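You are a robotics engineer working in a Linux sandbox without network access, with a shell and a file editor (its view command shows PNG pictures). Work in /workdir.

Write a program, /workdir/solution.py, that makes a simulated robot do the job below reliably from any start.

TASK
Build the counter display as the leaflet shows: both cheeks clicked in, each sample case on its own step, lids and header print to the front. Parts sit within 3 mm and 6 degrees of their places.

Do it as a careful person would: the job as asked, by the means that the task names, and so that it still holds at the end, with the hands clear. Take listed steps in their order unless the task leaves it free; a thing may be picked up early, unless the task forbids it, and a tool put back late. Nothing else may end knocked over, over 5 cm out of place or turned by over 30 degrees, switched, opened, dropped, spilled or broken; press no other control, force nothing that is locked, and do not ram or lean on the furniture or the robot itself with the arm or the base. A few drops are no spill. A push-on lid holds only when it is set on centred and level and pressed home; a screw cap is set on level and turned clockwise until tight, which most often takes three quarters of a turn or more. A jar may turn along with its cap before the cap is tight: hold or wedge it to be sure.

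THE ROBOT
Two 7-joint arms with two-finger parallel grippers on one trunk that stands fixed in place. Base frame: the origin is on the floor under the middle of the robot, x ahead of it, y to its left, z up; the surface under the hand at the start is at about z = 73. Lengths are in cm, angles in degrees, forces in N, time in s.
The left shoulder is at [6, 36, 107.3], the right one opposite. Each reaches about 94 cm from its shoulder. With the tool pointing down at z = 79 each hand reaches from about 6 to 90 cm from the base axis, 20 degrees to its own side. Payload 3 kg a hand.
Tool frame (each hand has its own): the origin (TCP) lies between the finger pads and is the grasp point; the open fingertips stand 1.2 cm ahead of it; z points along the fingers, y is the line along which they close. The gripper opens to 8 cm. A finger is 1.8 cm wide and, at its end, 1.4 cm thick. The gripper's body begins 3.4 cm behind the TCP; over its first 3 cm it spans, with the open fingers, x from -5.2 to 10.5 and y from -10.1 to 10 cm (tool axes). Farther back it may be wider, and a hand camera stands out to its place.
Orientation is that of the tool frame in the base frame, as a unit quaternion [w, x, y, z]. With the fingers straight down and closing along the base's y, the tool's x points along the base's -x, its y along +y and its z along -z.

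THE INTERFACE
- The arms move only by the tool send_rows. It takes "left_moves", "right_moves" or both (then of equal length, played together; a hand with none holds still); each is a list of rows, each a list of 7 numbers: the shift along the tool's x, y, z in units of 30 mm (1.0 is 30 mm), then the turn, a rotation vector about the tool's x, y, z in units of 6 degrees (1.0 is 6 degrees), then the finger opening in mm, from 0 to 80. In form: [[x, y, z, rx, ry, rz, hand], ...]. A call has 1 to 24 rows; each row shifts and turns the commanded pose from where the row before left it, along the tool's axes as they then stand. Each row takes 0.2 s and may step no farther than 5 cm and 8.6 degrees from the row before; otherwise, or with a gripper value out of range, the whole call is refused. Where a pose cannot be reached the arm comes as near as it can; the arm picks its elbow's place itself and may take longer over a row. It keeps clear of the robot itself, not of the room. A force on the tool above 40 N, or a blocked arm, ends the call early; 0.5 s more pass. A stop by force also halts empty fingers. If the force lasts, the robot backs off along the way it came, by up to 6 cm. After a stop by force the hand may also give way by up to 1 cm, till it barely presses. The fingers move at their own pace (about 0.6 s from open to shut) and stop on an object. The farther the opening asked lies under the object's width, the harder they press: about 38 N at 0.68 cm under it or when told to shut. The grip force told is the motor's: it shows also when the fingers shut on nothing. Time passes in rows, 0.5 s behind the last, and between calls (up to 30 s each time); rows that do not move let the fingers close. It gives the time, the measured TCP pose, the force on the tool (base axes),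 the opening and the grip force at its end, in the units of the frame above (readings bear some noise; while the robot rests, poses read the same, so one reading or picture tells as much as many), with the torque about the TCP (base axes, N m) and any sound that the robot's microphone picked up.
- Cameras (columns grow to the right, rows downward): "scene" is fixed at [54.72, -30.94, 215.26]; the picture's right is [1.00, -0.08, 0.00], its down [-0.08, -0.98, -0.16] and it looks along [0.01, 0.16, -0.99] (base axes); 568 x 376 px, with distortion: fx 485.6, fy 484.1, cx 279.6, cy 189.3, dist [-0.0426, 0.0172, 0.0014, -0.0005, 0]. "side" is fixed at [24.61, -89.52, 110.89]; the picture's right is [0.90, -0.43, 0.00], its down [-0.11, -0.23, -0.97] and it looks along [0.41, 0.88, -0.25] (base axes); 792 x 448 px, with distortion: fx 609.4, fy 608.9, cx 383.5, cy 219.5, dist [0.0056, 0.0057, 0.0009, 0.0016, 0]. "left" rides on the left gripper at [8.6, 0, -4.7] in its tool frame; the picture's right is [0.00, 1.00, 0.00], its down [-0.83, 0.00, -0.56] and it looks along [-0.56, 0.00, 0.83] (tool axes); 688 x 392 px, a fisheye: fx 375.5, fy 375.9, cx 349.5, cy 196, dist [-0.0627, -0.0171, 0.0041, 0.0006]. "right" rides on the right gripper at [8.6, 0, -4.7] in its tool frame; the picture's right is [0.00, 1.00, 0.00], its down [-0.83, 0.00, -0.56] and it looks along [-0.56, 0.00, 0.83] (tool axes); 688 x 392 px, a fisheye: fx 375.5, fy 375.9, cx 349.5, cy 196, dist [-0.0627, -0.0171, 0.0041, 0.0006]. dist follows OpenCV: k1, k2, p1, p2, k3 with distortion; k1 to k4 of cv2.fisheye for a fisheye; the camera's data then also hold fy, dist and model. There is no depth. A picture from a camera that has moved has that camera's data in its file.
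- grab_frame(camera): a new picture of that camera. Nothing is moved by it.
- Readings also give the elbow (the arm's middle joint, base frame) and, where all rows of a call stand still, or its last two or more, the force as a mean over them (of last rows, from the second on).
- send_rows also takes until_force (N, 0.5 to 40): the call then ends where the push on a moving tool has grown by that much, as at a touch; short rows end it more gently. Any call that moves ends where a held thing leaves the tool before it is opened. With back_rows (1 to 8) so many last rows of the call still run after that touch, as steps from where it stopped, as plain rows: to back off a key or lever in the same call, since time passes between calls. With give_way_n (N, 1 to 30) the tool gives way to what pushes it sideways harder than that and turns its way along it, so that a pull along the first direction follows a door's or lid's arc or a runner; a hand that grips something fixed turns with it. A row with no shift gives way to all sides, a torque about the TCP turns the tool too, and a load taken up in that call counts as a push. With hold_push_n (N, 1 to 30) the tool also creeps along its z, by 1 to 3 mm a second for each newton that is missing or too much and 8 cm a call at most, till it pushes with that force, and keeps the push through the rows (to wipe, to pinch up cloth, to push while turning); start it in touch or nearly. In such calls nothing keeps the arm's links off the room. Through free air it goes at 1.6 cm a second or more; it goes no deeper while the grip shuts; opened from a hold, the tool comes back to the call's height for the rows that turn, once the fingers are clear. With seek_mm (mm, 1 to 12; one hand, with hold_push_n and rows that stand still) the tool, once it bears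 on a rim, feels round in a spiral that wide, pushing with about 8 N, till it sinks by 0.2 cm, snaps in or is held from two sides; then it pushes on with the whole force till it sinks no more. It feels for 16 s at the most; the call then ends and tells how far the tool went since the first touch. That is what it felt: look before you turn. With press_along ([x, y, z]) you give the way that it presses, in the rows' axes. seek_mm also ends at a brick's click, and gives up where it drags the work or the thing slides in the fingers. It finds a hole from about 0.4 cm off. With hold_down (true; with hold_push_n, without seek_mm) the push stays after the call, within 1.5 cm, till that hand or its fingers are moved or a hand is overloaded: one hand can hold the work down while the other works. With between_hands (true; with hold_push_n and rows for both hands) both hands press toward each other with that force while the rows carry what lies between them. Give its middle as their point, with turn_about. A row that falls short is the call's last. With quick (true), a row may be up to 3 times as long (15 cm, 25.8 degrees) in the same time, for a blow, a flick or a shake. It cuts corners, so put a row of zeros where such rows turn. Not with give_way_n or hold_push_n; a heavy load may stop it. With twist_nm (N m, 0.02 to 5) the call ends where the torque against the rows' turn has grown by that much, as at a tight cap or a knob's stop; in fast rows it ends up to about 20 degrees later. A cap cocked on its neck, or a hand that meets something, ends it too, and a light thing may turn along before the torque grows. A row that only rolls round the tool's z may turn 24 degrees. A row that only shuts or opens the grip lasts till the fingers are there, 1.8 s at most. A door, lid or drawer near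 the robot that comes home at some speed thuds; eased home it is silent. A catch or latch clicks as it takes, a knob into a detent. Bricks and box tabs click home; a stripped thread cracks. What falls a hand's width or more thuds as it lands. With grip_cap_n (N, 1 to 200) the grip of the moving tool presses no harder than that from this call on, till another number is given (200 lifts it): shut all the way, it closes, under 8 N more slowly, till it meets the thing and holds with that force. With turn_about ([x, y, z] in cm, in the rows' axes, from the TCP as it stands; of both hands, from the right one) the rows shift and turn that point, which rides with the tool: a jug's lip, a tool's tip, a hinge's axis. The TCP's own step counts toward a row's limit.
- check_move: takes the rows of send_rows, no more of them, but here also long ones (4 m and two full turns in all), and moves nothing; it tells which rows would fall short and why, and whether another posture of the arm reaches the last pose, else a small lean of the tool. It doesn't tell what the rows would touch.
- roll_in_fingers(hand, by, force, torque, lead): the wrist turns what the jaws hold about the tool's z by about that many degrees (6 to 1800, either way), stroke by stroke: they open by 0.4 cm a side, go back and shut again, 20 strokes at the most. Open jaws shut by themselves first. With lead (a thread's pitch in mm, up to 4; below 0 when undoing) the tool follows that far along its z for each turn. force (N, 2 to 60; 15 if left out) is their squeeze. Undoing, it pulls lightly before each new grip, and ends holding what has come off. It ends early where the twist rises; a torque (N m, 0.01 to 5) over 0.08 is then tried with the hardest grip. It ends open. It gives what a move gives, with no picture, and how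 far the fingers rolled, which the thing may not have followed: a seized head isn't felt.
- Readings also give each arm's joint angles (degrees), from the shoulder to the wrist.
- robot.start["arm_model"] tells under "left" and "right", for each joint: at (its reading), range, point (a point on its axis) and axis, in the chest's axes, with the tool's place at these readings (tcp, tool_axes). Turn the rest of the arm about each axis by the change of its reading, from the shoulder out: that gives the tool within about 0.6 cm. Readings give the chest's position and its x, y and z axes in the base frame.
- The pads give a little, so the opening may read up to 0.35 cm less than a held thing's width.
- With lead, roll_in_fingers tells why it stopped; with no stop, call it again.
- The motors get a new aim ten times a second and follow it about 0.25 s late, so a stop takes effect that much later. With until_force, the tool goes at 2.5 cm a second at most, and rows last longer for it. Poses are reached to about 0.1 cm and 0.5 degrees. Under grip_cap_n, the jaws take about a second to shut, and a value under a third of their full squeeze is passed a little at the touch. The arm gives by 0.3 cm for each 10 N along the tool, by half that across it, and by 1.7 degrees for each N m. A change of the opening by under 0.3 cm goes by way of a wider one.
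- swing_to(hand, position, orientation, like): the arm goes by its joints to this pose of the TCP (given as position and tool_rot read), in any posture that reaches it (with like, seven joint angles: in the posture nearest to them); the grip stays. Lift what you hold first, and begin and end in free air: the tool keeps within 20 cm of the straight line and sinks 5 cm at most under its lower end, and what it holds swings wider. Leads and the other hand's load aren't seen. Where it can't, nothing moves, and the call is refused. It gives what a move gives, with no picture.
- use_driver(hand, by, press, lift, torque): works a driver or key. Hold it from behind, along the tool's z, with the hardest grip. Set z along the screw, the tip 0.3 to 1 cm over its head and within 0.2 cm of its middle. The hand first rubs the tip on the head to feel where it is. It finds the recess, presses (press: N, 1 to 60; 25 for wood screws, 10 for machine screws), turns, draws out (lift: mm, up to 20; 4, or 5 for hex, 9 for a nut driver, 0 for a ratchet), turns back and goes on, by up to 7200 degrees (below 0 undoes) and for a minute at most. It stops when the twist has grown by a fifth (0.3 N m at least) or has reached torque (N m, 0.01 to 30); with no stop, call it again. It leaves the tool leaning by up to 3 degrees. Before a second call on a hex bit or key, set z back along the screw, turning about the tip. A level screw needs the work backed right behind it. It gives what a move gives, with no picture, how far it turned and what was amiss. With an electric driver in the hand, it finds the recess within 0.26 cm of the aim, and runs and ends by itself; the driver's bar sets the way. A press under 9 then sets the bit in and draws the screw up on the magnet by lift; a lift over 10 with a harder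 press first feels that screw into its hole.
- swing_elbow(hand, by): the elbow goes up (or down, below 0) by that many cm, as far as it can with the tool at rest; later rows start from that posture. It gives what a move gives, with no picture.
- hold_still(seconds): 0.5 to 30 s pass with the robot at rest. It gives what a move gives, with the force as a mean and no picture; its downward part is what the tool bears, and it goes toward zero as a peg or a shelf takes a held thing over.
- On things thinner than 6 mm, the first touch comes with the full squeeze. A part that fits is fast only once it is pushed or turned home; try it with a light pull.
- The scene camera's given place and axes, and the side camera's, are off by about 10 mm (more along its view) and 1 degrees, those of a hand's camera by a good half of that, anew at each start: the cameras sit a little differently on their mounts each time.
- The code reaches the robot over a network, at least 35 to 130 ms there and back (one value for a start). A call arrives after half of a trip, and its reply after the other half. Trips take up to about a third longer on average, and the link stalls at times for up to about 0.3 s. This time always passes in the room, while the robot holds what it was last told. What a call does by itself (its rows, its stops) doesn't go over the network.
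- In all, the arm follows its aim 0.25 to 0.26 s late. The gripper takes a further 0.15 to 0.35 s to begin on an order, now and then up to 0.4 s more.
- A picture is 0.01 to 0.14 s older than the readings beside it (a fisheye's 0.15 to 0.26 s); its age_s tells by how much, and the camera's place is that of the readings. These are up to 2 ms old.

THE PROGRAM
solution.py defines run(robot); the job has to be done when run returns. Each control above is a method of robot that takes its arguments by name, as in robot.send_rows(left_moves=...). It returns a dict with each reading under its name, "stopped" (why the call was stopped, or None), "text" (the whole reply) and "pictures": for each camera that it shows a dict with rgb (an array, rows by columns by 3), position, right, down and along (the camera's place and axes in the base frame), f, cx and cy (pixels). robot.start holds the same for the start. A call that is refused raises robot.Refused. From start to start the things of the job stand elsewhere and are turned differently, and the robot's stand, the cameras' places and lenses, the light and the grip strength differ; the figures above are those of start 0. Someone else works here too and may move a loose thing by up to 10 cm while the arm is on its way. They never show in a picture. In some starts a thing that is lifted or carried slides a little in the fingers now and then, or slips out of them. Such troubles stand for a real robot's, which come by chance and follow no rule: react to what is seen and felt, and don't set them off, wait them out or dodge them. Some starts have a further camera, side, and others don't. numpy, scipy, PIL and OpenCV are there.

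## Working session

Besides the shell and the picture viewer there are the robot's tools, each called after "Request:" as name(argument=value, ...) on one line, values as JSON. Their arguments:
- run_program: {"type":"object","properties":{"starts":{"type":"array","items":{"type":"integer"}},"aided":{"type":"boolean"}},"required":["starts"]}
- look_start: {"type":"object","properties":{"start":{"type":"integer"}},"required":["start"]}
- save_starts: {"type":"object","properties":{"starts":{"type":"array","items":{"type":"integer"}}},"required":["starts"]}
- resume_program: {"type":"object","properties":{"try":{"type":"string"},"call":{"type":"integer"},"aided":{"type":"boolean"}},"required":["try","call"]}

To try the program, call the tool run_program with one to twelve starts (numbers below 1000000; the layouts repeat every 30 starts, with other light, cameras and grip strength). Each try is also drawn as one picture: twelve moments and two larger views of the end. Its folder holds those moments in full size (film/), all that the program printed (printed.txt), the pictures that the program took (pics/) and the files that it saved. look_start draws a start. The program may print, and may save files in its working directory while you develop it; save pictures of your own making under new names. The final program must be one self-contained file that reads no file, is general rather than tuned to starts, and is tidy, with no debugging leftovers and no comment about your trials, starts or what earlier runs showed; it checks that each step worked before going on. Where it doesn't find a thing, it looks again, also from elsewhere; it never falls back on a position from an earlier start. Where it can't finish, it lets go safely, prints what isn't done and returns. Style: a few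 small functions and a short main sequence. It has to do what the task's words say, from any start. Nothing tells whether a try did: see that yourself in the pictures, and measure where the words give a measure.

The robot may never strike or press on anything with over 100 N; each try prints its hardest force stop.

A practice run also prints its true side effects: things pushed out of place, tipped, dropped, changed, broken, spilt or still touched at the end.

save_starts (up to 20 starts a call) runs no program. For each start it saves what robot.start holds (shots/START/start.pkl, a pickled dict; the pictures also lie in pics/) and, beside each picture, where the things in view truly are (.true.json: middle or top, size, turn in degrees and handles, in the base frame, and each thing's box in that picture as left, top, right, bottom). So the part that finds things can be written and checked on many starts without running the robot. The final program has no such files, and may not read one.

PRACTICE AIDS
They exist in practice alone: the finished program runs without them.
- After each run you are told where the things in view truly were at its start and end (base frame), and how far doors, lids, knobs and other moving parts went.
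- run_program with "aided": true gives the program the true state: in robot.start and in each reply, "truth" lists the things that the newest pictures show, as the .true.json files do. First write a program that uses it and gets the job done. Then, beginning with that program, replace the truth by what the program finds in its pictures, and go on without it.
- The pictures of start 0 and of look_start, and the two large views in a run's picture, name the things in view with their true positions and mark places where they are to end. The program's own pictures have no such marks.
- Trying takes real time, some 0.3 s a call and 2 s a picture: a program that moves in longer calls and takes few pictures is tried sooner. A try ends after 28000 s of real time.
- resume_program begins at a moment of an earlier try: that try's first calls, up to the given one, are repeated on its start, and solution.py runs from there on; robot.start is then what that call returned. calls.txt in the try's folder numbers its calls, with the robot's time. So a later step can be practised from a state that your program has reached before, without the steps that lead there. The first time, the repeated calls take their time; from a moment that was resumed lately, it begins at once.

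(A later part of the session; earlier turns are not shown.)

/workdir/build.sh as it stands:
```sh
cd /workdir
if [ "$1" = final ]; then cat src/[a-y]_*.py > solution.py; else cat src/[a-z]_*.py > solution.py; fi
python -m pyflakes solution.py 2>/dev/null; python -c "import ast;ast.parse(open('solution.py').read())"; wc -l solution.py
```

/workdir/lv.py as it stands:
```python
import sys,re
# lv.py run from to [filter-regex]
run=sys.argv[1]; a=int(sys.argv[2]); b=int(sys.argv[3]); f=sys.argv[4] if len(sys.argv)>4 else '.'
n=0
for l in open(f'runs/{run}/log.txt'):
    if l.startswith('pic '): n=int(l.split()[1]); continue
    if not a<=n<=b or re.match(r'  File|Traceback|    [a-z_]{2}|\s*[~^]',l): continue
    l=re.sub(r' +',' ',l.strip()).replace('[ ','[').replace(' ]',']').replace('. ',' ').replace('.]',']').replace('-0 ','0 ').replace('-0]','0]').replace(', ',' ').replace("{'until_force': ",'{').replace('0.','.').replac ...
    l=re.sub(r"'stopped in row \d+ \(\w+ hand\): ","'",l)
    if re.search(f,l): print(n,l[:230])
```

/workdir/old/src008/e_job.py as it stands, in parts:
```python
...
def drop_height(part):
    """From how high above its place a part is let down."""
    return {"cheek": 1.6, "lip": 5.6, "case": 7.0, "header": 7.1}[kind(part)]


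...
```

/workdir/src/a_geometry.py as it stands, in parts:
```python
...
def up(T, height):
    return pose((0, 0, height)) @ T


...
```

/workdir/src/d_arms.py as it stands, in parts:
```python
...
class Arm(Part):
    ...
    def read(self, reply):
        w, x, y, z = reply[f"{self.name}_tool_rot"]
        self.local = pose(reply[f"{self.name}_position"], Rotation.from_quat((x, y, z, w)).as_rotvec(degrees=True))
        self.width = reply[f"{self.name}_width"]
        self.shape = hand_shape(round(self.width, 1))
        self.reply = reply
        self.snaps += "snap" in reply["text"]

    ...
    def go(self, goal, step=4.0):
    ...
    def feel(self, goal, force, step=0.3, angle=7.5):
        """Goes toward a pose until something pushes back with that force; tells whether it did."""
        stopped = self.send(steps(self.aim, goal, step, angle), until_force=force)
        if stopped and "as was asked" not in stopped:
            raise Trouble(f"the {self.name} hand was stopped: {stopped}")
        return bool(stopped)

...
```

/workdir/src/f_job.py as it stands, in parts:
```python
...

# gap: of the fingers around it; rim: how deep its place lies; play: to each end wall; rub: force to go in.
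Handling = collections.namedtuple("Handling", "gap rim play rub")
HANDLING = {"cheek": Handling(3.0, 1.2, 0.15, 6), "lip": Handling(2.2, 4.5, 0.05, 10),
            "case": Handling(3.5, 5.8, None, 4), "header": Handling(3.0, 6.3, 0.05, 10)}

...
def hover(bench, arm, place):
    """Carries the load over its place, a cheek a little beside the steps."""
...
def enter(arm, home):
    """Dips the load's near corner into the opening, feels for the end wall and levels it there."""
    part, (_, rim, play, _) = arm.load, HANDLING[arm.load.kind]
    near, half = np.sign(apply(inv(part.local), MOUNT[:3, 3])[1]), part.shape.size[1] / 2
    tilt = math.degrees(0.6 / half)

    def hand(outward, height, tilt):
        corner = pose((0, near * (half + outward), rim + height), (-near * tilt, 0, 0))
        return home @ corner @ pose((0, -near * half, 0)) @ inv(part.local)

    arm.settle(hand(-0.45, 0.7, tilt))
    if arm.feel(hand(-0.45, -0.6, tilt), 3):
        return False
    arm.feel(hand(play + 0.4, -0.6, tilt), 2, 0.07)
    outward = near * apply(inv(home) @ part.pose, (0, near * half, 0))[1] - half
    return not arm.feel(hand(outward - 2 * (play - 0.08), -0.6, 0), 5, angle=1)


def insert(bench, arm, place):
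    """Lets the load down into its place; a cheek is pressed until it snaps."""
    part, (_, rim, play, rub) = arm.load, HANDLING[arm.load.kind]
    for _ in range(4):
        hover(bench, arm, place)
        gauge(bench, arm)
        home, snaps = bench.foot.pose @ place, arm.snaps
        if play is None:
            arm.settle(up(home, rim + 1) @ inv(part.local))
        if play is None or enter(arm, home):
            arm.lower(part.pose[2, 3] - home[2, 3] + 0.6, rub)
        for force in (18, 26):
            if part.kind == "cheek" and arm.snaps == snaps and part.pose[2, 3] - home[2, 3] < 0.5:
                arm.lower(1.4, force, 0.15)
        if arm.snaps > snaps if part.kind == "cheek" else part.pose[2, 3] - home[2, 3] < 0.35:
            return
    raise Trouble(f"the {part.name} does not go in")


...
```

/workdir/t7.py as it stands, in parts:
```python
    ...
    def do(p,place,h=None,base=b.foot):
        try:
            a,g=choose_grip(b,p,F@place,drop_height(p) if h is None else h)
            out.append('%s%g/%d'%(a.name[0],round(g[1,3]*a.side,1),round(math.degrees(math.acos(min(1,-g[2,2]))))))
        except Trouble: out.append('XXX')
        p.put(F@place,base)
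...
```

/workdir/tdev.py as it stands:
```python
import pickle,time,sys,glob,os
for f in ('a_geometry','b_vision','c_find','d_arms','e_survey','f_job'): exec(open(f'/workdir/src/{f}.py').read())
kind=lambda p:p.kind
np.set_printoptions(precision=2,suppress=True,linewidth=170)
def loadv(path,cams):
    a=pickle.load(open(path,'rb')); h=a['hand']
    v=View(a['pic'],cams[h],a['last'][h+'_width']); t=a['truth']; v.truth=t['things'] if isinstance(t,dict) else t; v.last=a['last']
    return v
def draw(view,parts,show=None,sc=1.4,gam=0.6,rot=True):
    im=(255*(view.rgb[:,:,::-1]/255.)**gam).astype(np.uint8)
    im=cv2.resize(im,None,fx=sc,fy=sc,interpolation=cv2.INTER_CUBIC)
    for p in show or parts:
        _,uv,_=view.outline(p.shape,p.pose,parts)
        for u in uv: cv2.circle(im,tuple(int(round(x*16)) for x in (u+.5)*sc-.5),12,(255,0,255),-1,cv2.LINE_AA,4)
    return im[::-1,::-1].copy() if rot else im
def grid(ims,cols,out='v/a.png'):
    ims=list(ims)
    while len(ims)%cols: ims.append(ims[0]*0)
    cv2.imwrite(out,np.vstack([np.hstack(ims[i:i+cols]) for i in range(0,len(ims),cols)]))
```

```bash
cd /workdir && python - <<'E'
s=open('src/f_job.py').read()
s=s.replace('''# gap: of the fingers around it; rim: how deep its place lies; play: to each end wall; rub: force to go in.
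Handling = collections.namedtuple("Handling", "gap rim play rub")
HANDLING = {"cheek": Handling(3.0, 1.2, 0.15, 6), "lip": Handling(2.2, 4.5, 0.05, 10),
            "case": Handling(3.5, 5.8, None, 4), "header": Handling(3.0, 6.3, 0.05, 10)}''','''# gap: of the fingers around it; rim: how deep its place lies; play: how far it backs off the end wall that
# it has felt (below 0 it keeps leaning on it); rub: the force that takes it down.
Handling = collections.namedtuple("Handling", "gap rim play rub")
HANDLING = {"cheek": Handling(3.0, 1.2, 0.12, 6), "lip": Handling(2.2, 4.5, -0.1, 10),
            "case": Handling(3.5, 5.8, None, 4), "header": Handling(3.0, 6.3, -0.1, 10)}''')
s=s.replace("arm.feel(hand(play + 0.4, -0.6, tilt), 2, 0.07)","arm.feel(hand(0.5, -0.6, tilt), 2, 0.07)")
s=s.replace("hand(outward - 2 * (play - 0.08), -0.6, 0)","hand(outward - play, -0.6, 0)")
s=s.replace('''    for _ in range(4):
        hover(bench, arm, place)''','''    for _ in range(4):
        arm.go(up(arm.aim, 2), 0.7)
        hover(bench, arm, place)''')
open('src/f_job.py','w').write(s)
s=open('t7.py').read()
s=s.replace("drop_height(p) if","HANDLING[p.kind].rim if").replace("k*7.1","k*7.0")
open('t7.py','w').write(s)
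E
sh build.sh; OMP_NUM_THREADS=1 python t7.py 0 7 9 14 15 17 20 21 23 28 29
```

```text
1051 solution.py
0 [67.8 -9.5] l0.3/15 r-0.3/15 | l0/0 | l2.5/0 l2.5/0 l0/0 l0/0 l0/10 | r-0/0 r-0/0 r-0/0 r-0/0 r-0/0 | l2.5/35 4s
7 [72.8 -9.5] l0.3/15 r-0.3/15 | l0/5 | l2.5/0 l2.5/0 l0/0 l0/15 r-0/0 | r-0/0 r-0/0 r-0/0 r-0/0 r2.5/0 | l5.4/70 4s
9 [62.8  0.5] l0.3/15 r-0.3/15 | l0/0 | l2.5/0 l2.5/0 l0/0 l0/0 l0/0 | r-0/0 r-0/0 r-0/0 r-0/0 r-0/0 | l0/0 6s
14 [52.8 -9.5] l0.3/15 r-0.3/15 | l0/0 | l2.5/0 l2.5/0 l0/0 l0/0 l0/0 | r-0/0 r-0/0 r-0/0 r-0/0 r-0/0 | l0/0 6s
15 [52.8 -4.5] l0.3/15 r-0.3/15 | l0/0 | l2.5/0 l2.5/0 l0/0 l0/0 l0/0 | r-0/0 r-0/0 r-0/0 r-0/0 r-0/0 | l0/0 6s
17 [62.8  0.5] l0.3/15 r-0.3/15 | l0/0 | l2.5/0 l2.5/0 l0/0 l0/0 l0/0 | r-0/0 r-0/0 r-0/0 r-0/0 r-0/0 | l0/0 4s
20 [72.8 -9.5] l0.3/15 r-0.3/15 | l0/5 | l2.5/0 l2.5/0 l0/0 l0/15 r-0/0 | r-0/0 r-0/0 r-0/0 r-0/0 r2.5/0 | l5.4/70 3s
21 [72.8 -4.5] l0.3/15 r-0.3/15 | l0/0 | l2.5/0 l2.5/0 l0/0 l0/0 l1.2/20 | r-0/0 r-0/0 r-0/0 r-0/0 r-0/15 | l5.4/55 4s
23 [72.8 -9.5] l0.3/15 r-0.3/15 | l0/5 | l2.5/0 l2.5/0 l0/0 l0/15 r-0/0 | r-0/0 r-0/0 r-0/0 r-0/0 r2.5/0 | l5.4/70 3s
28 [72.8  5.5] l0.3/15 r-0.3/15 | l0/0 | l2.5/0 l2.5/0 l0/0 l0/0 l0/0 | r-0/0 r-0/0 r-0/0 r-0/15 l5.4/0 | l3.5/40 7s
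29 [67.8  0.5] l0.3/15 r-0.3/15 | l0/0 | l2.5/0 l2.5/0 l0/0 l0/0 l0/0 | r-0/0 r-0/0 r-0/0 r-0/0 r-0/0 | l0/20 5s
```

Request:
run_program(starts=[0,14,23,28,9,17], aided=true)

```text
start 0: the program ran to its end; ended at 765 s after 486 calls; force stops 0; side effects: none; picture: runs/009_start0/film.png
truly, at the start (base frame, cm): display lip middle [53.3, 18.0, 76.1], turned -90.0 degrees; display lip middle [57.9, 18.0, 76.1], turned -90.0 degrees; display lip middle [62.5, 18.0, 76.1], turned -90.0 degrees; display lip middle [67.1, 18.0, 76.1], turned -90.0 degrees; display lip middle [71.7, 18.0, 76.1], turned -90.0 degrees; black sample case middle [65.5, -37.5, 78.2], turned -88.0 degrees; red sample case middle [77.7, -37.8, 78.2], turned -92.0 degrees; yellow sample case middle [59.4, -37.2, 78.2], turned -88.0 degrees; green sample case middle [71.6, -37.4, 78.2], turned -92.0 degrees; blue sample case middle [51.7, -39.6, 78.2], turned -116.0 degrees; header card middle [77.1, 18.0, 81.8], turned -90.0 degrees; left cheek middle [66.8, 4.8, 82.0], turned -90.0 degrees; right cheek middle [66.8, -23.8, 82.0], turned -90.0 degrees; stepped display foot middle [67.8, -9.5, 79.1], turned -90.0 degrees; display kit board middle [65.8, -9.5, 74.8], turned -90.0 degrees
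truly, at the end (base frame, cm): display lip middle [73.8, -9.2, 85.9], turned -90.0 degrees; display lip middle [69.8, -9.2, 83.9], turned -90.0 degrees; display lip middle [65.8, -9.2, 81.9], turned -90.0 degrees; display lip middle [61.8, -9.3, 79.9], turned -90.0 degrees; display lip middle [57.8, -9.2, 77.9], turned -90.0 degrees; black sample case middle [59.8, -9.3, 80.0], turned -90.0 degrees; red sample case middle [63.7, -9.2, 82.0], turned -90.0 degrees; yellow sample case middle [67.8, -9.4, 84.0], turned -90.0 degrees; green sample case middle [71.8, -9.4, 86.0], turned -90.0 degrees; blue sample case middle [75.8, -9.5, 88.0], turned -90.0 degrees; header card middle [77.8, -9.3, 91.6], turned -90.0 degrees; left cheek middle [67.8, -2.5, 82.6], turned -90.0 degrees; right cheek middle [67.8, -16.1, 82.6], turned -90.0 degrees; reject base with a missing corner middle [37.0, 61.0, 86.1], turned 98.0 degrees; ribbed case lid middle [22.0, 64.0, 86.4], turned -7.0 degrees; card case middle [22.0, 64.0, 86.1], turned -7.0 degrees
t 762.1 pics 92 cpu 153 | pic 92

start 14: the program ran to its end; ended at 618 s after 401 calls; force stops 0; side effects: none; picture: runs/009_start14/film.png
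truly, at the start (base frame, cm): display lip middle [38.3, 18.0, 76.1], turned -90.0 degrees; display lip middle [42.9, 18.0, 76.1], turned -90.0 degrees; display lip middle [47.5, 18.0, 76.1], turned -90.0 degrees; display lip middle [52.1, 18.0, 76.1], turned -90.0 degrees; display lip middle [56.7, 18.0, 76.1], turned -90.0 degrees; black sample case middle [50.5, -37.5, 78.2], turned -88.0 degrees; red sample case middle [62.7, -37.8, 78.2], turned -92.0 degrees; yellow sample case middle [44.4, -37.2, 78.2], turned -88.0 degrees; green sample case middle [56.6, -37.4, 78.2], turned -92.0 degrees; blue sample case middle [38.3, -37.9, 78.2], turned -88.0 degrees; header card middle [62.1, 18.0, 81.8], turned -90.0 degrees; left cheek middle [51.8, 4.8, 82.0], turned -90.0 degrees; right cheek middle [51.8, -23.8, 82.0], turned -90.0 degrees; stepped display foot middle [52.8, -9.5, 79.1], turned -90.0 degrees; display kit board middle [50.8, -9.5, 74.8], turned -90.0 degrees
truly, at the end (base frame, cm): display lip middle [58.9, -9.4, 85.9], turned -90.0 degrees; display lip middle [54.8, -9.4, 83.9], turned -90.0 degrees; display lip middle [50.8, -9.4, 81.9], turned -90.0 degrees; display lip middle [46.8, -9.4, 79.9], turned -90.0 degrees; display lip middle [42.9, -9.4, 77.9], turned -90.0 degrees; black sample case middle [44.8, -9.4, 80.0], turned -90.0 degrees; red sample case middle [62.7, -38.0, 78.2], turned -92.0 degrees; yellow sample case middle [44.4, -37.2, 78.2], turned -88.0 degrees; green sample case middle [56.6, -37.4, 78.2], turned -92.0 degrees; blue sample case middle [38.3, -37.9, 78.2], turned -88.0 degrees; header card middle [62.6, 10.5, 81.8], turned -90.0 degrees; left cheek middle [52.9, -2.7, 82.6], turned -90.0 degrees; right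 cheek middle [52.9, -16.3, 82.6], turned -90.0 degrees; leaflet middle [83.2, -17.4, 86.3], turned -87.0 degrees; stepped display foot middle [52.9, -9.5, 79.1], turned -90.0 degrees; display kit board middle [50.8, -9.5, 74.8], turned -90.0 degrees
the red case does not go in | pic 73
EXC Trouble('the red case slipped out of the right hand')  73 | pic 73
t 598.1 pics 73 cpu 127 | pic 73

start 23: the program ran to its end; ended at 971 s after 582 calls; force stops 0; side effects: none; picture: runs/009_start23/film.png
truly, at the start (base frame, cm): display lip middle [58.3, 18.0, 76.1], turned -90.0 degrees; display lip middle [62.9, 18.0, 76.1], turned -90.0 degrees; display lip middle [67.5, 18.0, 76.1], turned -90.0 degrees; display lip middle [72.1, 18.0, 76.1], turned -90.0 degrees; display lip middle [76.7, 18.0, 76.1], turned -90.0 degrees; black sample case middle [70.2, -35.8, 78.2], turned 86.0 degrees; red sample case middle [82.7, -37.9, 78.2], turned -92.0 degrees; yellow sample case middle [63.8, -35.4, 78.2], turned 87.0 degrees; green sample case middle [76.6, -37.4, 78.2], turned -92.0 degrees; blue sample case middle [58.3, -37.9, 78.2], turned -88.0 degrees; header card middle [82.1, 18.0, 81.8], turned -90.0 degrees; left cheek middle [71.8, 4.8, 82.0], turned -90.0 degrees; right cheek middle [71.8, -23.8, 82.0], turned -90.0 degrees; stepped display foot middle [72.8, -9.5, 79.1], turned -90.0 degrees; display kit board middle [70.8, -9.5, 74.8], turned -90.0 degrees
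truly, at the end (base frame, cm): display lip middle [79.1, -9.3, 85.9], turned -90.0 degrees; display lip middle [75.1, -9.2, 83.9], turned -90.0 degrees; display lip middle [71.1, -9.2, 81.9], turned -90.0 degrees; display lip middle [67.1, -9.2, 79.9], turned -90.0 degrees; display lip middle [63.1, -9.2, 77.9], turned -90.0 degrees; black sample case middle [65.1, -9.2, 80.0], turned -91.0 degrees; red sample case middle [68.9, -9.3, 82.0], turned -90.0 degrees; yellow sample case middle [72.8, -9.0, 84.0], turned -90.0 degrees; green sample case middle [77.0, -9.3, 86.0], turned -91.0 degrees; blue sample case middle [80.8, -9.3, 88.0], turned -91.0 degrees; header card middle [83.0, -9.3, 91.6], turned -90.0 degrees; left cheek middle [73.1, -2.5, 82.6], turned -90.0 degrees; right cheek middle [73.1, -16.1, 82.6], turned -90.0 degrees; reject base with a missing corner middle [42.0, 61.0, 86.1], turned 98.0 degrees; ribbed case lid middle [27.0, 64.0, 86.4], turned -7.0 degrees; card case middle [27.0, 64.0, 86.1], turned -7.0 degrees
the yellow case does not sit right | pic 81
t 968.1 pics 105 cpu 171 | pic 105

start 28: the program ran to its end; ended at 884 s after 553 calls; force stops 0; side effects: none; picture: runs/009_start28/film.png
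truly, at the start (base frame, cm): display lip middle [58.3, 33.0, 76.1], turned -90.0 degrees; display lip middle [62.9, 33.0, 76.1], turned -90.0 degrees; display lip middle [67.5, 33.0, 76.1], turned -90.0 degrees; display lip middle [72.1, 33.0, 76.1], turned -90.0 degrees; display lip middle [76.7, 33.0, 76.1], turned -90.0 degrees; black sample case middle [70.5, -22.5, 78.2], turned -88.0 degrees; red sample case middle [82.7, -22.8, 78.2], turned -92.0 degrees; yellow sample case middle [64.4, -22.2, 78.2], turned -88.0 degrees; green sample case middle [76.6, -22.4, 78.2], turned -92.0 degrees; blue sample case middle [58.3, -22.9, 78.2], turned -88.0 degrees; header card middle [82.1, 33.0, 81.8], turned -90.0 degrees; left cheek middle [71.8, 19.8, 82.0], turned -90.0 degrees; right cheek middle [71.8, -8.8, 82.0], turned -90.0 degrees; stepped display foot middle [72.8, 5.5, 79.1], turned -90.0 degrees; display kit board middle [70.8, 5.5, 74.8], turned -90.0 degrees
truly, at the end (base frame, cm): display lip middle [78.8, 5.7, 85.9], turned -90.0 degrees; display lip middle [74.8, 5.7, 83.9], turned -90.0 degrees; display lip middle [70.8, 5.7, 81.9], turned -90.0 degrees; display lip middle [66.8, 5.7, 79.9], turned -90.0 degrees; display lip middle [62.8, 5.7, 77.9], turned -90.0 degrees; black sample case middle [64.9, 5.5, 80.0], turned -89.0 degrees; red sample case middle [68.7, 5.7, 82.0], turned -90.0 degrees; yellow sample case middle [72.7, 5.6, 84.0], turned -90.0 degrees; green sample case middle [76.8, 5.8, 86.0], turned -90.0 degrees; blue sample case middle [81.0, 5.6, 88.0], turned -91.0 degrees; header card middle [82.8, 5.7, 91.6], turned -90.0 degrees; left cheek middle [72.8, 12.5, 82.6], turned -90.0 degrees; right cheek middle [72.8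, -1.1, 82.6], turned -90.0 degrees
the red case does not go in | pic 71
t 880.6 pics 103 cpu 178 | pic 103

start 9: the program ran to its end; ended at 810 s after 511 calls; force stops 0; side effects: none; picture: runs/009_start9/film.png
truly, at the start (base frame, cm): display lip middle [48.3, 28.0, 76.1], turned -90.0 degrees; display lip middle [52.9, 28.0, 76.1], turned -90.0 degrees; display lip middle [57.5, 28.0, 76.1], turned -90.0 degrees; display lip middle [62.1, 28.0, 76.1], turned -90.0 degrees; display lip middle [66.7, 28.0, 76.1], turned -90.0 degrees; black sample case middle [60.5, -27.5, 78.2], turned -88.0 degrees; red sample case middle [72.7, -27.8, 78.2], turned -92.0 degrees; yellow sample case middle [54.4, -27.2, 78.2], turned -88.0 degrees; green sample case middle [66.1, -26.0, 78.2], turned 81.0 degrees; blue sample case middle [48.3, -27.9, 78.2], turned -88.0 degrees; header card middle [72.1, 28.0, 81.8], turned -90.0 degrees; left cheek middle [61.8, 14.8, 82.0], turned -90.0 degrees; right cheek middle [61.8, -13.8, 82.0], turned -90.0 degrees; stepped display foot middle [62.8, 0.5, 79.1], turned -90.0 degrees; display kit board middle [60.8, 0.5, 74.8], turned -90.0 degrees
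truly, at the end (base frame, cm): display lip middle [68.8, 0.6, 85.9], turned -90.0 degrees; display lip middle [64.8, 0.6, 83.9], turned -90.0 degrees; display lip middle [60.8, 0.6, 81.9], turned -90.0 degrees; display lip middle [56.9, 0.6, 79.9], turned -90.0 degrees; display lip middle [52.8, 0.6, 77.9], turned -90.0 degrees; black sample case middle [54.7, 0.3, 80.0], turned -90.0 degrees; red sample case middle [58.9, 0.6, 82.0], turned -89.0 degrees; yellow sample case middle [62.8, 0.5, 84.0], turned -89.0 degrees; green sample case middle [66.7, 0.5, 86.0], turned -89.0 degrees; blue sample case middle [70.7, 0.6, 88.0], turned -89.0 degrees; header card middle [72.8, 0.6, 91.6], turned -90.0 degrees; left cheek middle [62.9, 7.3, 82.6], turned -90.0 degrees; right cheek middle [62.9, -6.3, 82.6], turned -90.0 degrees
t 807.0 pics 96 cpu 158 | pic 96

start 17: the program ran to its end; ended at 772 s after 483 calls; force stops 0; side effects: none; picture: runs/009_start17/film.png
truly, at the start (base frame, cm): display lip middle [48.3, 28.0, 76.1], turned -90.0 degrees; display lip middle [52.9, 28.0, 76.1], turned -90.0 degrees; display lip middle [57.5, 28.0, 76.1], turned -90.0 degrees; display lip middle [62.1, 28.0, 76.1], turned -90.0 degrees; display lip middle [66.7, 28.0, 76.1], turned -90.0 degrees; black sample case middle [60.5, -27.5, 78.2], turned -88.0 degrees; red sample case middle [72.7, -27.8, 78.2], turned -92.0 degrees; yellow sample case middle [55.4, -28.4, 78.2], turned 90.0 degrees; green sample case middle [66.6, -27.4, 78.2], turned -92.0 degrees; blue sample case middle [48.3, -27.9, 78.2], turned -88.0 degrees; header card middle [72.1, 28.0, 81.8], turned -90.0 degrees; left cheek middle [61.8, 14.8, 82.0], turned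 -90.0 degrees; right cheek middle [61.8, -13.8, 82.0], turned -90.0 degrees; stepped display foot middle [62.8, 0.5, 79.1], turned -90.0 degrees; display kit board middle [60.8, 0.5, 74.8], turned -90.0 degrees; leaflet middle [94.1, -3.5, 86.3], turned -89.0 degrees
truly, at the end (base frame, cm): display lip middle [68.8, 0.7, 85.9], turned -90.0 degrees; display lip middle [64.8, 0.7, 83.9], turned -90.0 degrees; display lip middle [60.8, 0.7, 81.9], turned -90.0 degrees; display lip middle [56.8, 0.7, 79.9], turned -90.0 degrees; display lip middle [52.8, 0.7, 77.9], turned -90.0 degrees; black sample case middle [54.8, 0.6, 80.0], turned -90.0 degrees; red sample case middle [58.9, 0.6, 82.0], turned -90.0 degrees; yellow sample case middle [62.9, 0.7, 84.0], turned -90.0 degrees; green sample case middle [66.9, 0.8, 86.0], turned -90.0 degrees; blue sample case middle [71.0, 0.7, 88.0], turned -90.0 degrees; header card middle [72.8, 0.7, 91.6], turned -90.0 degrees; left cheek middle [62.8, 7.5, 82.6], turned -90.0 degrees; right cheek middle [62.9, -6.1, 82.6], turned -90.0 degrees; reject base with a missing corner middle [32.0, 71.0, 86.1], turned 98.0 degrees
t 769.8 pics 92 cpu 158 | pic 92
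```

```bash
cd /workdir && sed -i "s/.replace('0.','.')//; s/^    if re.search(f,l)/    l=re.sub(r'(?<![0-9])0\\\\.','.',l)\n    if re.search(f,l)/" lv.py && for s in 0 9 23; do echo == $s; python lv.py 009_start$s 55 110 'TRACK.*(case|gauge foot)|PRINT|GRIP' | grep -v read_face | cut -c1-140 | sed 's/TRACK //; s/moved/m/'; done
```

```text
== 0
55 gauge foot m [.02 .03 0 0 0 -.18] err [.04 .07 0 -.08 0] sup .90
58 GRIP black case right [0 0 7.45] lean 0 cpu .7
59 pick black case m [0 0 0 0 .03 -.25] err [0 .12 -.01 -.05 0] sup .63
61 gauge foot m [.01 .03 0 0 0 .11] err [.04 .1 0 .12 0] sup .88
61 gauge black case m [0 -.07 .03 -.76 -.01 .01] err [-.02 .03 -.02 -.15 0] sup .79
63 check_place black case m [.01 .06 -.03 -.08 .02 .27] err [.01 .17 -.03 .26 0] sup .74
64 GRIP red case right [0 0 7.45] lean 0 cpu 1.0
65 pick red case m [.01 0 0 0 .06 -.41] err [.02 .05 -.01 -.09 0] sup .59
67 gauge foot m [.04 -.03 0 0 0 0] err [.04 .08 0 -.01 0] sup .87
67 gauge red case m [.01 -.02 -.05 -.5 0 .05] err [-.02 .13 .01 -.11 1] sup .70
69 check_place red case m [-.03 -.01 -.05 -.55 -.06 .39] err [.07 .03 -.05 .53 0] sup .73
70 GRIP yellow case right [0 0 7.45] lean 0 cpu 1.2
71 pick yellow case m [-.03 0 0 0 .07 .02] err [-.02 .1 -.02 .16 0] sup .65
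73 gauge foot m [.03 -.04 0 0 0 -.03] err [.04 .06 0 .12 0] sup .85
73 gauge yellow case m [0 -.05 0 -.56 0 .05] err [-.01 .05 -.07 .21 0] sup .70
75 check_place yellow case m [-.02 -.06 0 -.09 -.04 .26] err [-.02 .15 0 .32 0] sup .73
76 GRIP green case right [0 0 7.45] lean 0 cpu 1.0
77 pick green case m [0 -.02 0 0 .04 -.25] err [.02 .11 -.01 .01 0] sup .65
79 gauge foot m [.01 -.06 0 0 0 -.04] err [.01 .04 0 .02 0] sup .85
79 gauge green case m [.01 -.07 -.01 -.73 0 .05] err [.04 .04 -.08 -.11 1] sup .69
81 check_place green case m [-.02 -.05 -.04 -.27 -.07 .75] err [-.02 .11 -.04 .8 0] sup .72
82 GRIP blue case right [0 0 7.45] lean 0 cpu .6
83 pick blue case m [.02 -.04 0 0 .12 -.48] err [.04 .08 -.02 -.29 0] sup .66
85 gauge foot m [.03 .01 0 0 0 -.23] err [.03 .05 0 -.17 0] sup .86
85 gauge blue case m [.01 -.05 0 -1.1 0 .05] err [0 .02 -.06 .14 1] sup .82
87 check_place blue case m [-.03 -.12 -.09 .08 -.05 .29] err [-.03 .14 -.09 .16 0] sup .80
87 GRIP header left [0 2.5 14] lean 35 cpu .0
90 gauge foot m [.03 .01 0 0 0 -.13] err [.03 .09 0 -.26 0] sup .80
92 PRINT t 762.1 pics 92 cpu 153
== 9
56 GRIP lip left [0 0 2.9] lean 0 cpu .0
59 gauge foot m [-.02 0 0 0 0 .04] err [-.11 -.01 0 .26 0] sup .94
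62 GRIP black case right [0 0 7.45] lean 0 cpu .8
63 pick black case m [-.1 .11 0 0 .02 .14] err [-.08 .06 -.01 .15 0] sup .76
65 gauge foot m [.02 .06 0 0 0 -.1] err [-.09 .04 0 .17 0] sup .94
65 gauge black case m [0 -.08 .01 -.71 -.01 .02] err [.03 -.01 .02 .18 0] sup .78
67 check_place black case m [-.03 -.19 -.05 .12 -.09 .27] err [.08 .06 -.05 .41 0] sup .82
68 GRIP red case right [0 0 7.45] lean 0 cpu .9
69 pick red case m [-.04 .07 0 0 .07 -.45] err [.02 -.03 0 -.29 0] sup .66
71 gauge foot m [0 -.01 0 0 0 .08] err [-.08 .06 0 .22 0] sup .89
71 gauge red case m [0 0 -.05 -.39 .01 .04] err [.07 .04 -.04 .2 0] sup .82
73 check_place red case m [.01 .08 -.06 .09 .05 .37] err [-.07 .02 -.06 -.4 0] sup .84
74 GRIP yellow case right [0 0 7.45] lean 0 cpu 2.0
75 pick yellow case m [.01 .03 0 0 .04 -.27] err [.02 -.03 0 -.19 0] sup .64
77 gauge foot m [-.01 -.06 0 0 0 .03] err [-.09 .01 0 .26 0] sup .87
77 gauge yellow case m [.01 .11 .02 -.16 -.01 .02] err [-.02 0 .06 -.5 0] sup .82
79 check_place yellow case m [.01 .03 -.03 .37 .03 .14] err [.01 .05 -.03 .41 0] sup .73
80 GRIP green case right [0 0 7.45] lean 0 cpu 1.2
81 pick green case m [-.11 .06 0 0 .05 -.13] err [-.13 -.06 0 -.23 0] sup .73
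83 gauge foot m [-.03 -.05 0 0 0 .07] err [-.13 0 0 .34 0] sup .87
83 gauge green case m [0 -.13 .01 -.32 -.02 .02] err [-.02 .01 -.01 -.33 0] sup .88
85 check_place green case m [-.02 -.04 -.05 -.01 -.07 .49] err [.06 .02 -.05 -.21 0] sup .84
86 GRIP blue case right [0 0 7.45] lean 0 cpu 2.0
87 pick blue case m [0 .04 0 0 .07 -.12] err [.03 .01 0 -.47 0] sup .68
89 gauge foot m [-.03 -.05 0 0 0 .05] err [-.14 -.01 0 .35 0] sup .86
89 gauge blue case m [.01 -.03 .1 -.37 0 .03] err [.06 .02 .07 -.57 0] sup .83
91 check_place blue case m [0 .02 -.05 .42 0 .25] err [.07 -.06 -.05 -.46 0] sup .76
91 GRIP header left [0 0 14] lean 0 cpu .0
94 gauge foot m [.04 -.01 0 0 0 .17] err [-.09 0 0 .47 0] sup .83
96 PRINT t 807.0 pics 96 cpu 158
== 23
56 GRIP lip right [0 0 2.9] lean 0 cpu .1
59 gauge foot m [-.03 .07 0 0 0 .06] err [-.06 .08 0 -.17 0] sup .73
62 GRIP black case right [0 0 7.45] lean 0 cpu 1.2
63 pick black case m [-.28 .05 0 0 -.08 1.24] err [.04 .1 0 .18 0] sup .61
65 gauge foot m [.01 -.12 0 0 0 .03] err [-.07 .05 0 -.29 0] sup .90
65 gauge black case m [0 .17 -.04 -.14 -.01 -.01] err [-.09 .03 -.1 -.01 1] sup .76
67 check_place black case m [0 .04 -.05 -.29 .03 .07] err [-.06 .1 -.05 .63 0] sup .71
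68 GRIP red case right [0 0 7.45] lean 0 cpu 1.0
69 pick red case m [-.03 .01 0 0 .03 -.58] err [-.04 .18 -.01 -.54 0] sup .68
71 gauge foot m [.01 .01 0 0 0 .14] err [-.06 .09 0 -.31 0] sup .89
71 gauge red case m [0 -.19 -.05 -.58 -.01 .05] err [.05 .02 -.09 -.36 1] sup .78
73 check_place red case m [-.07 -.08 -.09 .09 -.18 .15] err [.05 .01 -.09 -.14 0] sup .82
74 GRIP yellow case right [0 0 7.45] lean 0 cpu .8
75 pick yellow case m [-.25 -.01 0 0 -.02 -.16] err [0 .12 0 -.34 0] sup .56
77 gauge foot m [0 .03 0 0 0 -.12] err [-.07 .1 0 -.41 0] sup .80
77 gauge yellow case m [.01 -.08 .04 -.54 0 .02] err [-.04 -.17 .01 .18 1] sup .71
79 gauge foot m [.02 0 0 0 0 .03] err [-.05 .1 0 -.38 0] sup .81
79 gauge yellow case m [.01 .01 .01 -.18 0 .02] err [-.07 -.11 0 -.29 1] sup .70
81 check_place yellow case m [0 .3 -.02 .08 -.02 .18] err [-.02 .11 -.02 .79 0] sup .77
81 PRINT the yellow case does not sit right
81 GRIP yellow case left [0 1.25 7.45] lean 5 cpu .9
82 pick yellow case m [0 .03 0 0 .01 -.39] err [-.01 .14 -.02 .41 0] sup .60
84 gauge foot m [.1 -.06 0 0 0 .12] err [-.02 .06 0 -.26 0] sup .84
84 gauge yellow case m [.01 -.07 0 .26 -.01 -.03] err [0 .08 -.05 .5 1] sup .72
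86 check_place yellow case m [-.05 .2 -.05 -.49 -.14 -.07] err [.18 .02 -.05 -.36 0] sup .68
87 GRIP green case right [0 0 7.45] lean 0 cpu .7
88 pick green case m [0 -.01 0 0 .07 -.64] err [-.07 .09 0 -.35 0] sup .60
90 gauge foot m [-.02 .02 0 0 0 -.2] err [-.07 .11 0 -.49 0] sup .78
90 gauge green case m [.01 -.02 .03 -.84 -.01 .04] err [-.01 .06 .03 -.36 0] sup .69
92 check_place green case m [-.03 0 -.05 -.3 -.05 .12] err [-.03 .12 -.05 .67 0] sup .71
93 GRIP blue case right [0 -1.25 7.45] lean 5 cpu .9
94 pick blue case m [-.01 .08 0 0 .05 -.1] err [-.05 .19 -.01 -.49 0] sup .54
96 gauge foot m [-.01 -.01 0 0 0 -.02] err [-.11 .11 0 -.47 0] sup .73
96 gauge blue case m [0 -.24 .02 -.3 -.01 -.01] err [.1 -.02 .02 -.57 2] sup .86
98 gauge foot m [.01 0 0 0 0 .03] err [-.1 .11 0 -.44 0] sup .75
98 gauge blue case m [.01 .13 .04 .68 0 -.01] err [.1 -.01 -.06 -.52 2] sup .82
100 check_place blue case m [-.05 .01 -.09 .16 -.12 -.21] err [.13 .05 -.09 .32 0] sup .72
100 GRIP header left [0 5.4 14] lean 75 cpu .1
103 gauge foot m [.04 0 0 0 0 .36] err [-.08 .12 0 -.11 0] sup .75
105 PRINT t 968.1 pics 105 cpu 171
```

```bash
cd /workdir && python lv.py 009_start9 65 65 '^r ' | cut -c1-150;  python lv.py 009_start0 85 85 '^r ' | cut -c1-150; python lv.py 009_start23 77 79 '^r ' | cut -c1-150; python lv.py 009_start14 62 75 '^r (ins|put|[0-9])|TRACK gauge red' | cut -c1-170
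```

```text
65 r insert 1 [54.8 .49 90.76] e [-.01 .02 -.01 .35 -.33 0] F [-.6 -1.0 .0] [.03 -.02 -.02] w 2.48 t 535.5
65 r insert 1 [54.82 .43 90.44] e [.01 -.04 -.03 .11 .23 .01] F [.8 -.1 -.4] [.03 .02 -.02] w 2.48 t 536.3
65 r insert 1 [54.81 .47 90.19] e [0 0 .02 .11 .23 .01] F [.5 -.2 -.3] [.02 .01 -.01] w 2.48 t 537.1
65 r insert 25 {4} [54.88 .36 83.42] e [.07 -.11 .65 -.12 .09 0] F [-1.4 -.3 1.0] [-.05 -.05 .0] w 2.45 t 542.6 ['touch']
65 r 4 [54.82 .32 83.42] e [-.06 -.04 0 0 0 0] F [-.1 .3 .2] [.01 -.01 -.02] w 3.49 t 544.2
65 r 2 [54.83 .42 87.49] e [-.01 .08 .07 0 0 0] F [.0 -.1 -.4] [.03 .02 .0] w 3.49 t 545.2
85 r insert 1 [75.84 -9.5 98.92] e [.01 -.08 .06 .06 -.08 -.18] F [.3 -.5 .4] [.02 .01 -.02] w 2.44 t 687.9
85 r insert 1 [75.85 -9.39 98.53] e [.02 .03 -.03 -.02 0 -.18] F [.3 .0 -1.2] [.0 .03 .0] w 2.44 t 688.7
85 r insert 1 [75.84 -9.38 98.27] e [.01 .04 .01 -.02 0 -.18] F [-1.1 .4 -.6] [-.02 -.04 -.04] w 2.44 t 689.5
85 r insert 25 {4} [75.87 -9.48 91.56] e [.04 -.08 .7 -.17 0 .01] F [-.1 -.2 .2] [-.09 -.02 .02] w 2.44 t 695.0 ['touch']
85 r 4 [75.87 -9.48 91.56] e [0 0 0 0 0 0] F [.7 .0 -.6] [.01 .05 .0] w 3.54 t 696.8
85 r 2 [75.77 -9.42 95.4] e [-.1 .06 -.16 0 0 0] F [.6 -.6 -.3] [.04 .0 .01] w 3.54 t 697.8
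77 r insert 1 [73.04 -9.15 94.71] e [.01 -.04 -.06 .2 -.08 .03] F [.9 -.8 -.2] [-.01 .0 -.02] w 2.45 t 704.2
77 r insert 1 [72.95 -9.17 94.53] e [-.08 -.06 .06 .12 -.16 .03] F [.7 -.5 -.2] [-.01 .0 .01] w 2.45 t 705.0
77 r insert 1 [72.97 -8.99 94.18] e [-.06 .12 .01 .2 -.08 .03] F [-.2 .8 .2] [.04 .0 -.03] w 2.45 t 705.9
77 r insert 25 {4} [72.99 -8.98 93.38] e [0 .06 6.62 .08 -.03 .01] F [-.4 .3 .5] [.01 .01 .02] w 2.45 t 707.5 ['touch']
77 r insert 3 [73.03 -8.98 95.41] e [.04 0 .03 -.4 .08 .08] F [.0 .7 .2] [-.02 .05 -.01] w 2.45 t 708.7
77 r insert 1 [72.96 -8.94 98.3] e [-.05 .04 -.1 0 .19 .03] F [-.5 -.1 -1.0] [-.01 .02 .0] w 2.45 t 709.6
77 r insert 1 [73.07 -9.03 98.47] e [.04 .08 .07 -.04 .16 .11] F [-.5 .0 -.2] [-.01 -.01 .01] w 2.45 t 710.5
77 r insert 1 [73.02 -9.13 96.89] e [-.01 -.02 .22 -.12 .08 .11] F [-.3 -.4 .1] [-.01 -.01 .01] w 2.45 t 711.4
79 r insert 2 [73.1 -9.2 94.83] e [.06 -.06 .08 .18 -.24 -.39] F [-.2 -.4 .8] [.0 .01 .01] w 2.45 t 719.6
79 r insert 1 [73.07 -9.16 94.5] e [.03 -.02 .05 -.07 -.16 .26] F [-.4 -.3 -.1] [.02 .01 -.04] w 2.45 t 720.5
79 r insert 1 [73.06 -9.18 94.05] e [.02 -.04 -.1 .1 0 -.39] F [.6 -.2 -1.4] [.04 .03 .0] w 2.45 t 721.3
79 r insert 25 {4} [72.97 -9.07 87.42] e [-.08 .09 .63 -.12 0 .01] F [-.5 -.1 -1.0] [-.06 -.01 -.01] w 2.45 t 726.9 ['touch']
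79 r 4 [72.97 -9.07 87.42] e [0 0 0 0 0 0] F [.9 .1 .2] [.04 .01 -.04] w 3.48 t 728.7
79 r 2 [73.05 -9.13 91.46] e [.08 -.06 .04 0 0 0] F [-.1 .7 -1.2] [.0 -.01 .0] w 3.48 t 729.8
65 r insert 3 [62.56 -37.92 83.7] e [-.16 -.06 .04 -.04 -.06 .01] F [-.6 .5 .1] [.0 -.04 -.05] w 2.44 t 531.6
65 r insert 5 [62.75 -37.91 100.21] e [.13 -.01 .03 .07 .06 0] F [.0 -.3 .0] [.06 -.02 .02] w 2.44 t 533.5
65 r insert 8 [48.9 -9.46 100.08] e [.07 .01 -.1 0 0 -.03] F [.4 -.6 -.6] [.0 .04 -.02] w 2.44 t 535.8
65 r insert 2 [48.93 -9.32 94.8] e [.1 .15 .03 0 0 -.03] F [-.4 .2 -.2] [.01 -.05 .02] w 2.44 t 536.8
67 TRACK gauge red case moved [0 .11 .06 .09 0 -.01] err [.05 .05 .47 .08 0] sup .69
67 r insert 1 [48.87 -9.59 92.83] e [.06 -.03 .02 .09 0 .03] F [-.5 .5 .2] [-.02 -.02 -.01] w 2.44 t 547.2
67 r insert 1 [48.84 -9.58 92.55] e [.03 -.02 .04 .09 0 .03] F [-.4 -.4 -.9] [-.02 .0 -.02] w 2.44 t 547.9
67 r insert 1 [48.74 -9.66 92.23] e [-.07 -.1 .02 -.07 0 .03] F [.3 -.1 -.3] [.0 .0 .0] w 2.44 t 548.7
67 r insert 25 {4} [48.79 -9.62 85.89] e [.02 0 1.09 -.03 0 .01] F [-.5 .3 .2] [-.03 .01 .04] w 2.44 t 553.8 ['touch']
67 r insert 3 [48.75 -9.52 87.92] e [-.04 .1 .03 .16 0 0] F [.5 -.9 .7] [-.02 -.02 .03] w 2.44 t 555.0
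67 r insert 3 [48.64 -9.49 96.8] e [-.13 .07 -.11 -.26 0 .08] F [.6 -.3 -.8] [-.02 .01 .0] w 2.44 t 556.2
67 r insert 1 [48.76 -9.56 96.94] e [-.05 0 .03 -.23 0 .12] F [-1.2 .7 -.7] [-.01 -.03 -.04] w 2.44 t 557.0
67 r insert 1 [48.75 -9.62 94.75] e [-.06 -.06 .04 .01 -.24 .12] F [-.3 .3 .3] [-.01 -.05 .02] w 2.44 t 557.7
69 TRACK gauge red case moved [0 0 .02 .26 0 -.01] err [-.04 .01 .46 .15 0] sup .72
69 r insert 1 [48.85 -9.57 92.75] e [.02 -.04 -.04 .03 0 -.15] F [.6 -.1 -.7] [-.02 .0 .01] w 2.44 t 566.2
69 r insert 1 [48.82 -9.54 92.5] e [-.01 -.01 .01 .03 0 -.15] F [.8 .0 -1.0] [.02 .02 -.01] w 2.44 t 566.9
69 r insert 1 [48.81 -9.57 92.19] e [-.02 -.04 0 .03 0 -.15] F [-.3 .0 -.3] [.01 .0 -.03] w 2.44 t 567.7
69 r insert 25 {4} [48.88 -9.47 85.87] e [.06 .08 1.08 .17 0 .02] F [-1.1 .7 .5] [.02 .01 -.01] w 2.44 t 572.8 ['touch']
69 r insert 3 [48.78 -9.57 87.86] e [-.1 -.1 -.01 -.16 0 -.08] F [.0 .6 -.4] [.0 .02 .01] w 2.44 t 573.9
69 r insert 3 [48.89 -9.42 96.85] e [.07 .11 -.01 -.06 0 -.03] F [1.1 -.7 -.7] [-.02 .02 .0] w 2.44 t 575.2
69 r insert 1 [48.85 -9.52 96.92] e [.02 .01 .06 .03 0 -.15] F [.3 .2 -.9] [.02 .0 .01] w 2.44 t 575.9
69 r insert 1 [48.78 -9.49 94.74] e [-.05 .04 .05 .03 0 -.15] F [-.1 .0 -.4] [-.01 -.04 .01] w 2.44 t 576.8
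71 TRACK gauge red case moved [0 .03 .03 -.04 0 0] err [-.02 0 .48 -.01 0] sup .65
71 r insert 1 [48.7 -9.52 92.7] e [-.13 .06 -.06 -.01 0 .52] F [.4 -.7 -.2] [.01 .01 .01] w 2.44 t 585.5
71 r insert 1 [48.84 -9.65 92.4] e [.01 -.07 -.06 .07 .08 -.13] F [-.2 .0 -.7] [-.01 -.03 .0] w 2.44 t 586.3
71 r insert 1 [48.88 -9.57 92.23] e [.05 .01 .07 .07 .08 -.13] F [-.1 -.7 .2] [.0 -.02 -.03] w 2.44 t 587.1
71 r insert 25 {4} [48.83 -9.64 85.87] e [-.03 -.07 1.14 .11 -.05 -.05] F [-1.0 -.1 -.3] [.05 -.05 .01] w 2.44 t 592.3 ['touch']
71 r insert 3 [48.9 -9.74 87.83] e [.07 -.1 -.04 -.08 .08 0] F [.2 -.5 -.9] [.03 .0 .0] w 2.44 t 593.4
71 r insert 3 [48.83 -9.62 96.74] e [-.04 .08 -.11 -.36 -.13 .16] F [.7 .0 -1.4] [-.01 .01 -.01] w 2.44 t 594.7
71 r insert 1 [48.79 -9.47 96.82] e [-.04 .11 -.03 -.25 -.08 .03] F [.5 -.4 -1.5] [-.01 -.03 .01] w 2.44 t 595.4
71 r insert 1 [48.83 -9.59 94.64] e [0 -.01 -.02 .08 -.24 -.05] F [-.5 -.1 -.8] [.01 .01 -.01] w 2.44 t 596.3
73 TRACK gauge red case moved [0 -.03 -.08 -.04 0 -.01] err [-.03 -.05 .48 .06 0] sup .69
73 r insert 1 [48.83 -9.46 92.78] e [-.01 .09 -.06 .04 -.09 -.09] F [.8 .1 -1.1] [-.02 -.02 -.01] w 2.44 t 604.8
73 r insert 1 [48.91 -9.54 92.53] e [.07 .01 -.01 -.04 -.01 -.01] F [.3 .6 -1.5] [-.02 -.01 .08] w 2.44 t 605.6
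73 r insert 1 [48.89 -9.59 92.29] e [.05 -.04 .05 .04 .08 -.01] F [-.4 -.3 .1] [.02 .03 .0] w 2.44 t 606.3
73 r insert 25 {4} [48.91 -9.6 85.87] e [.04 -.03 1.05 -.07 -.05 0] F [.2 .8 .3] [-.02 .0 -.03] w 2.44 t 611.6 ['touch']
```

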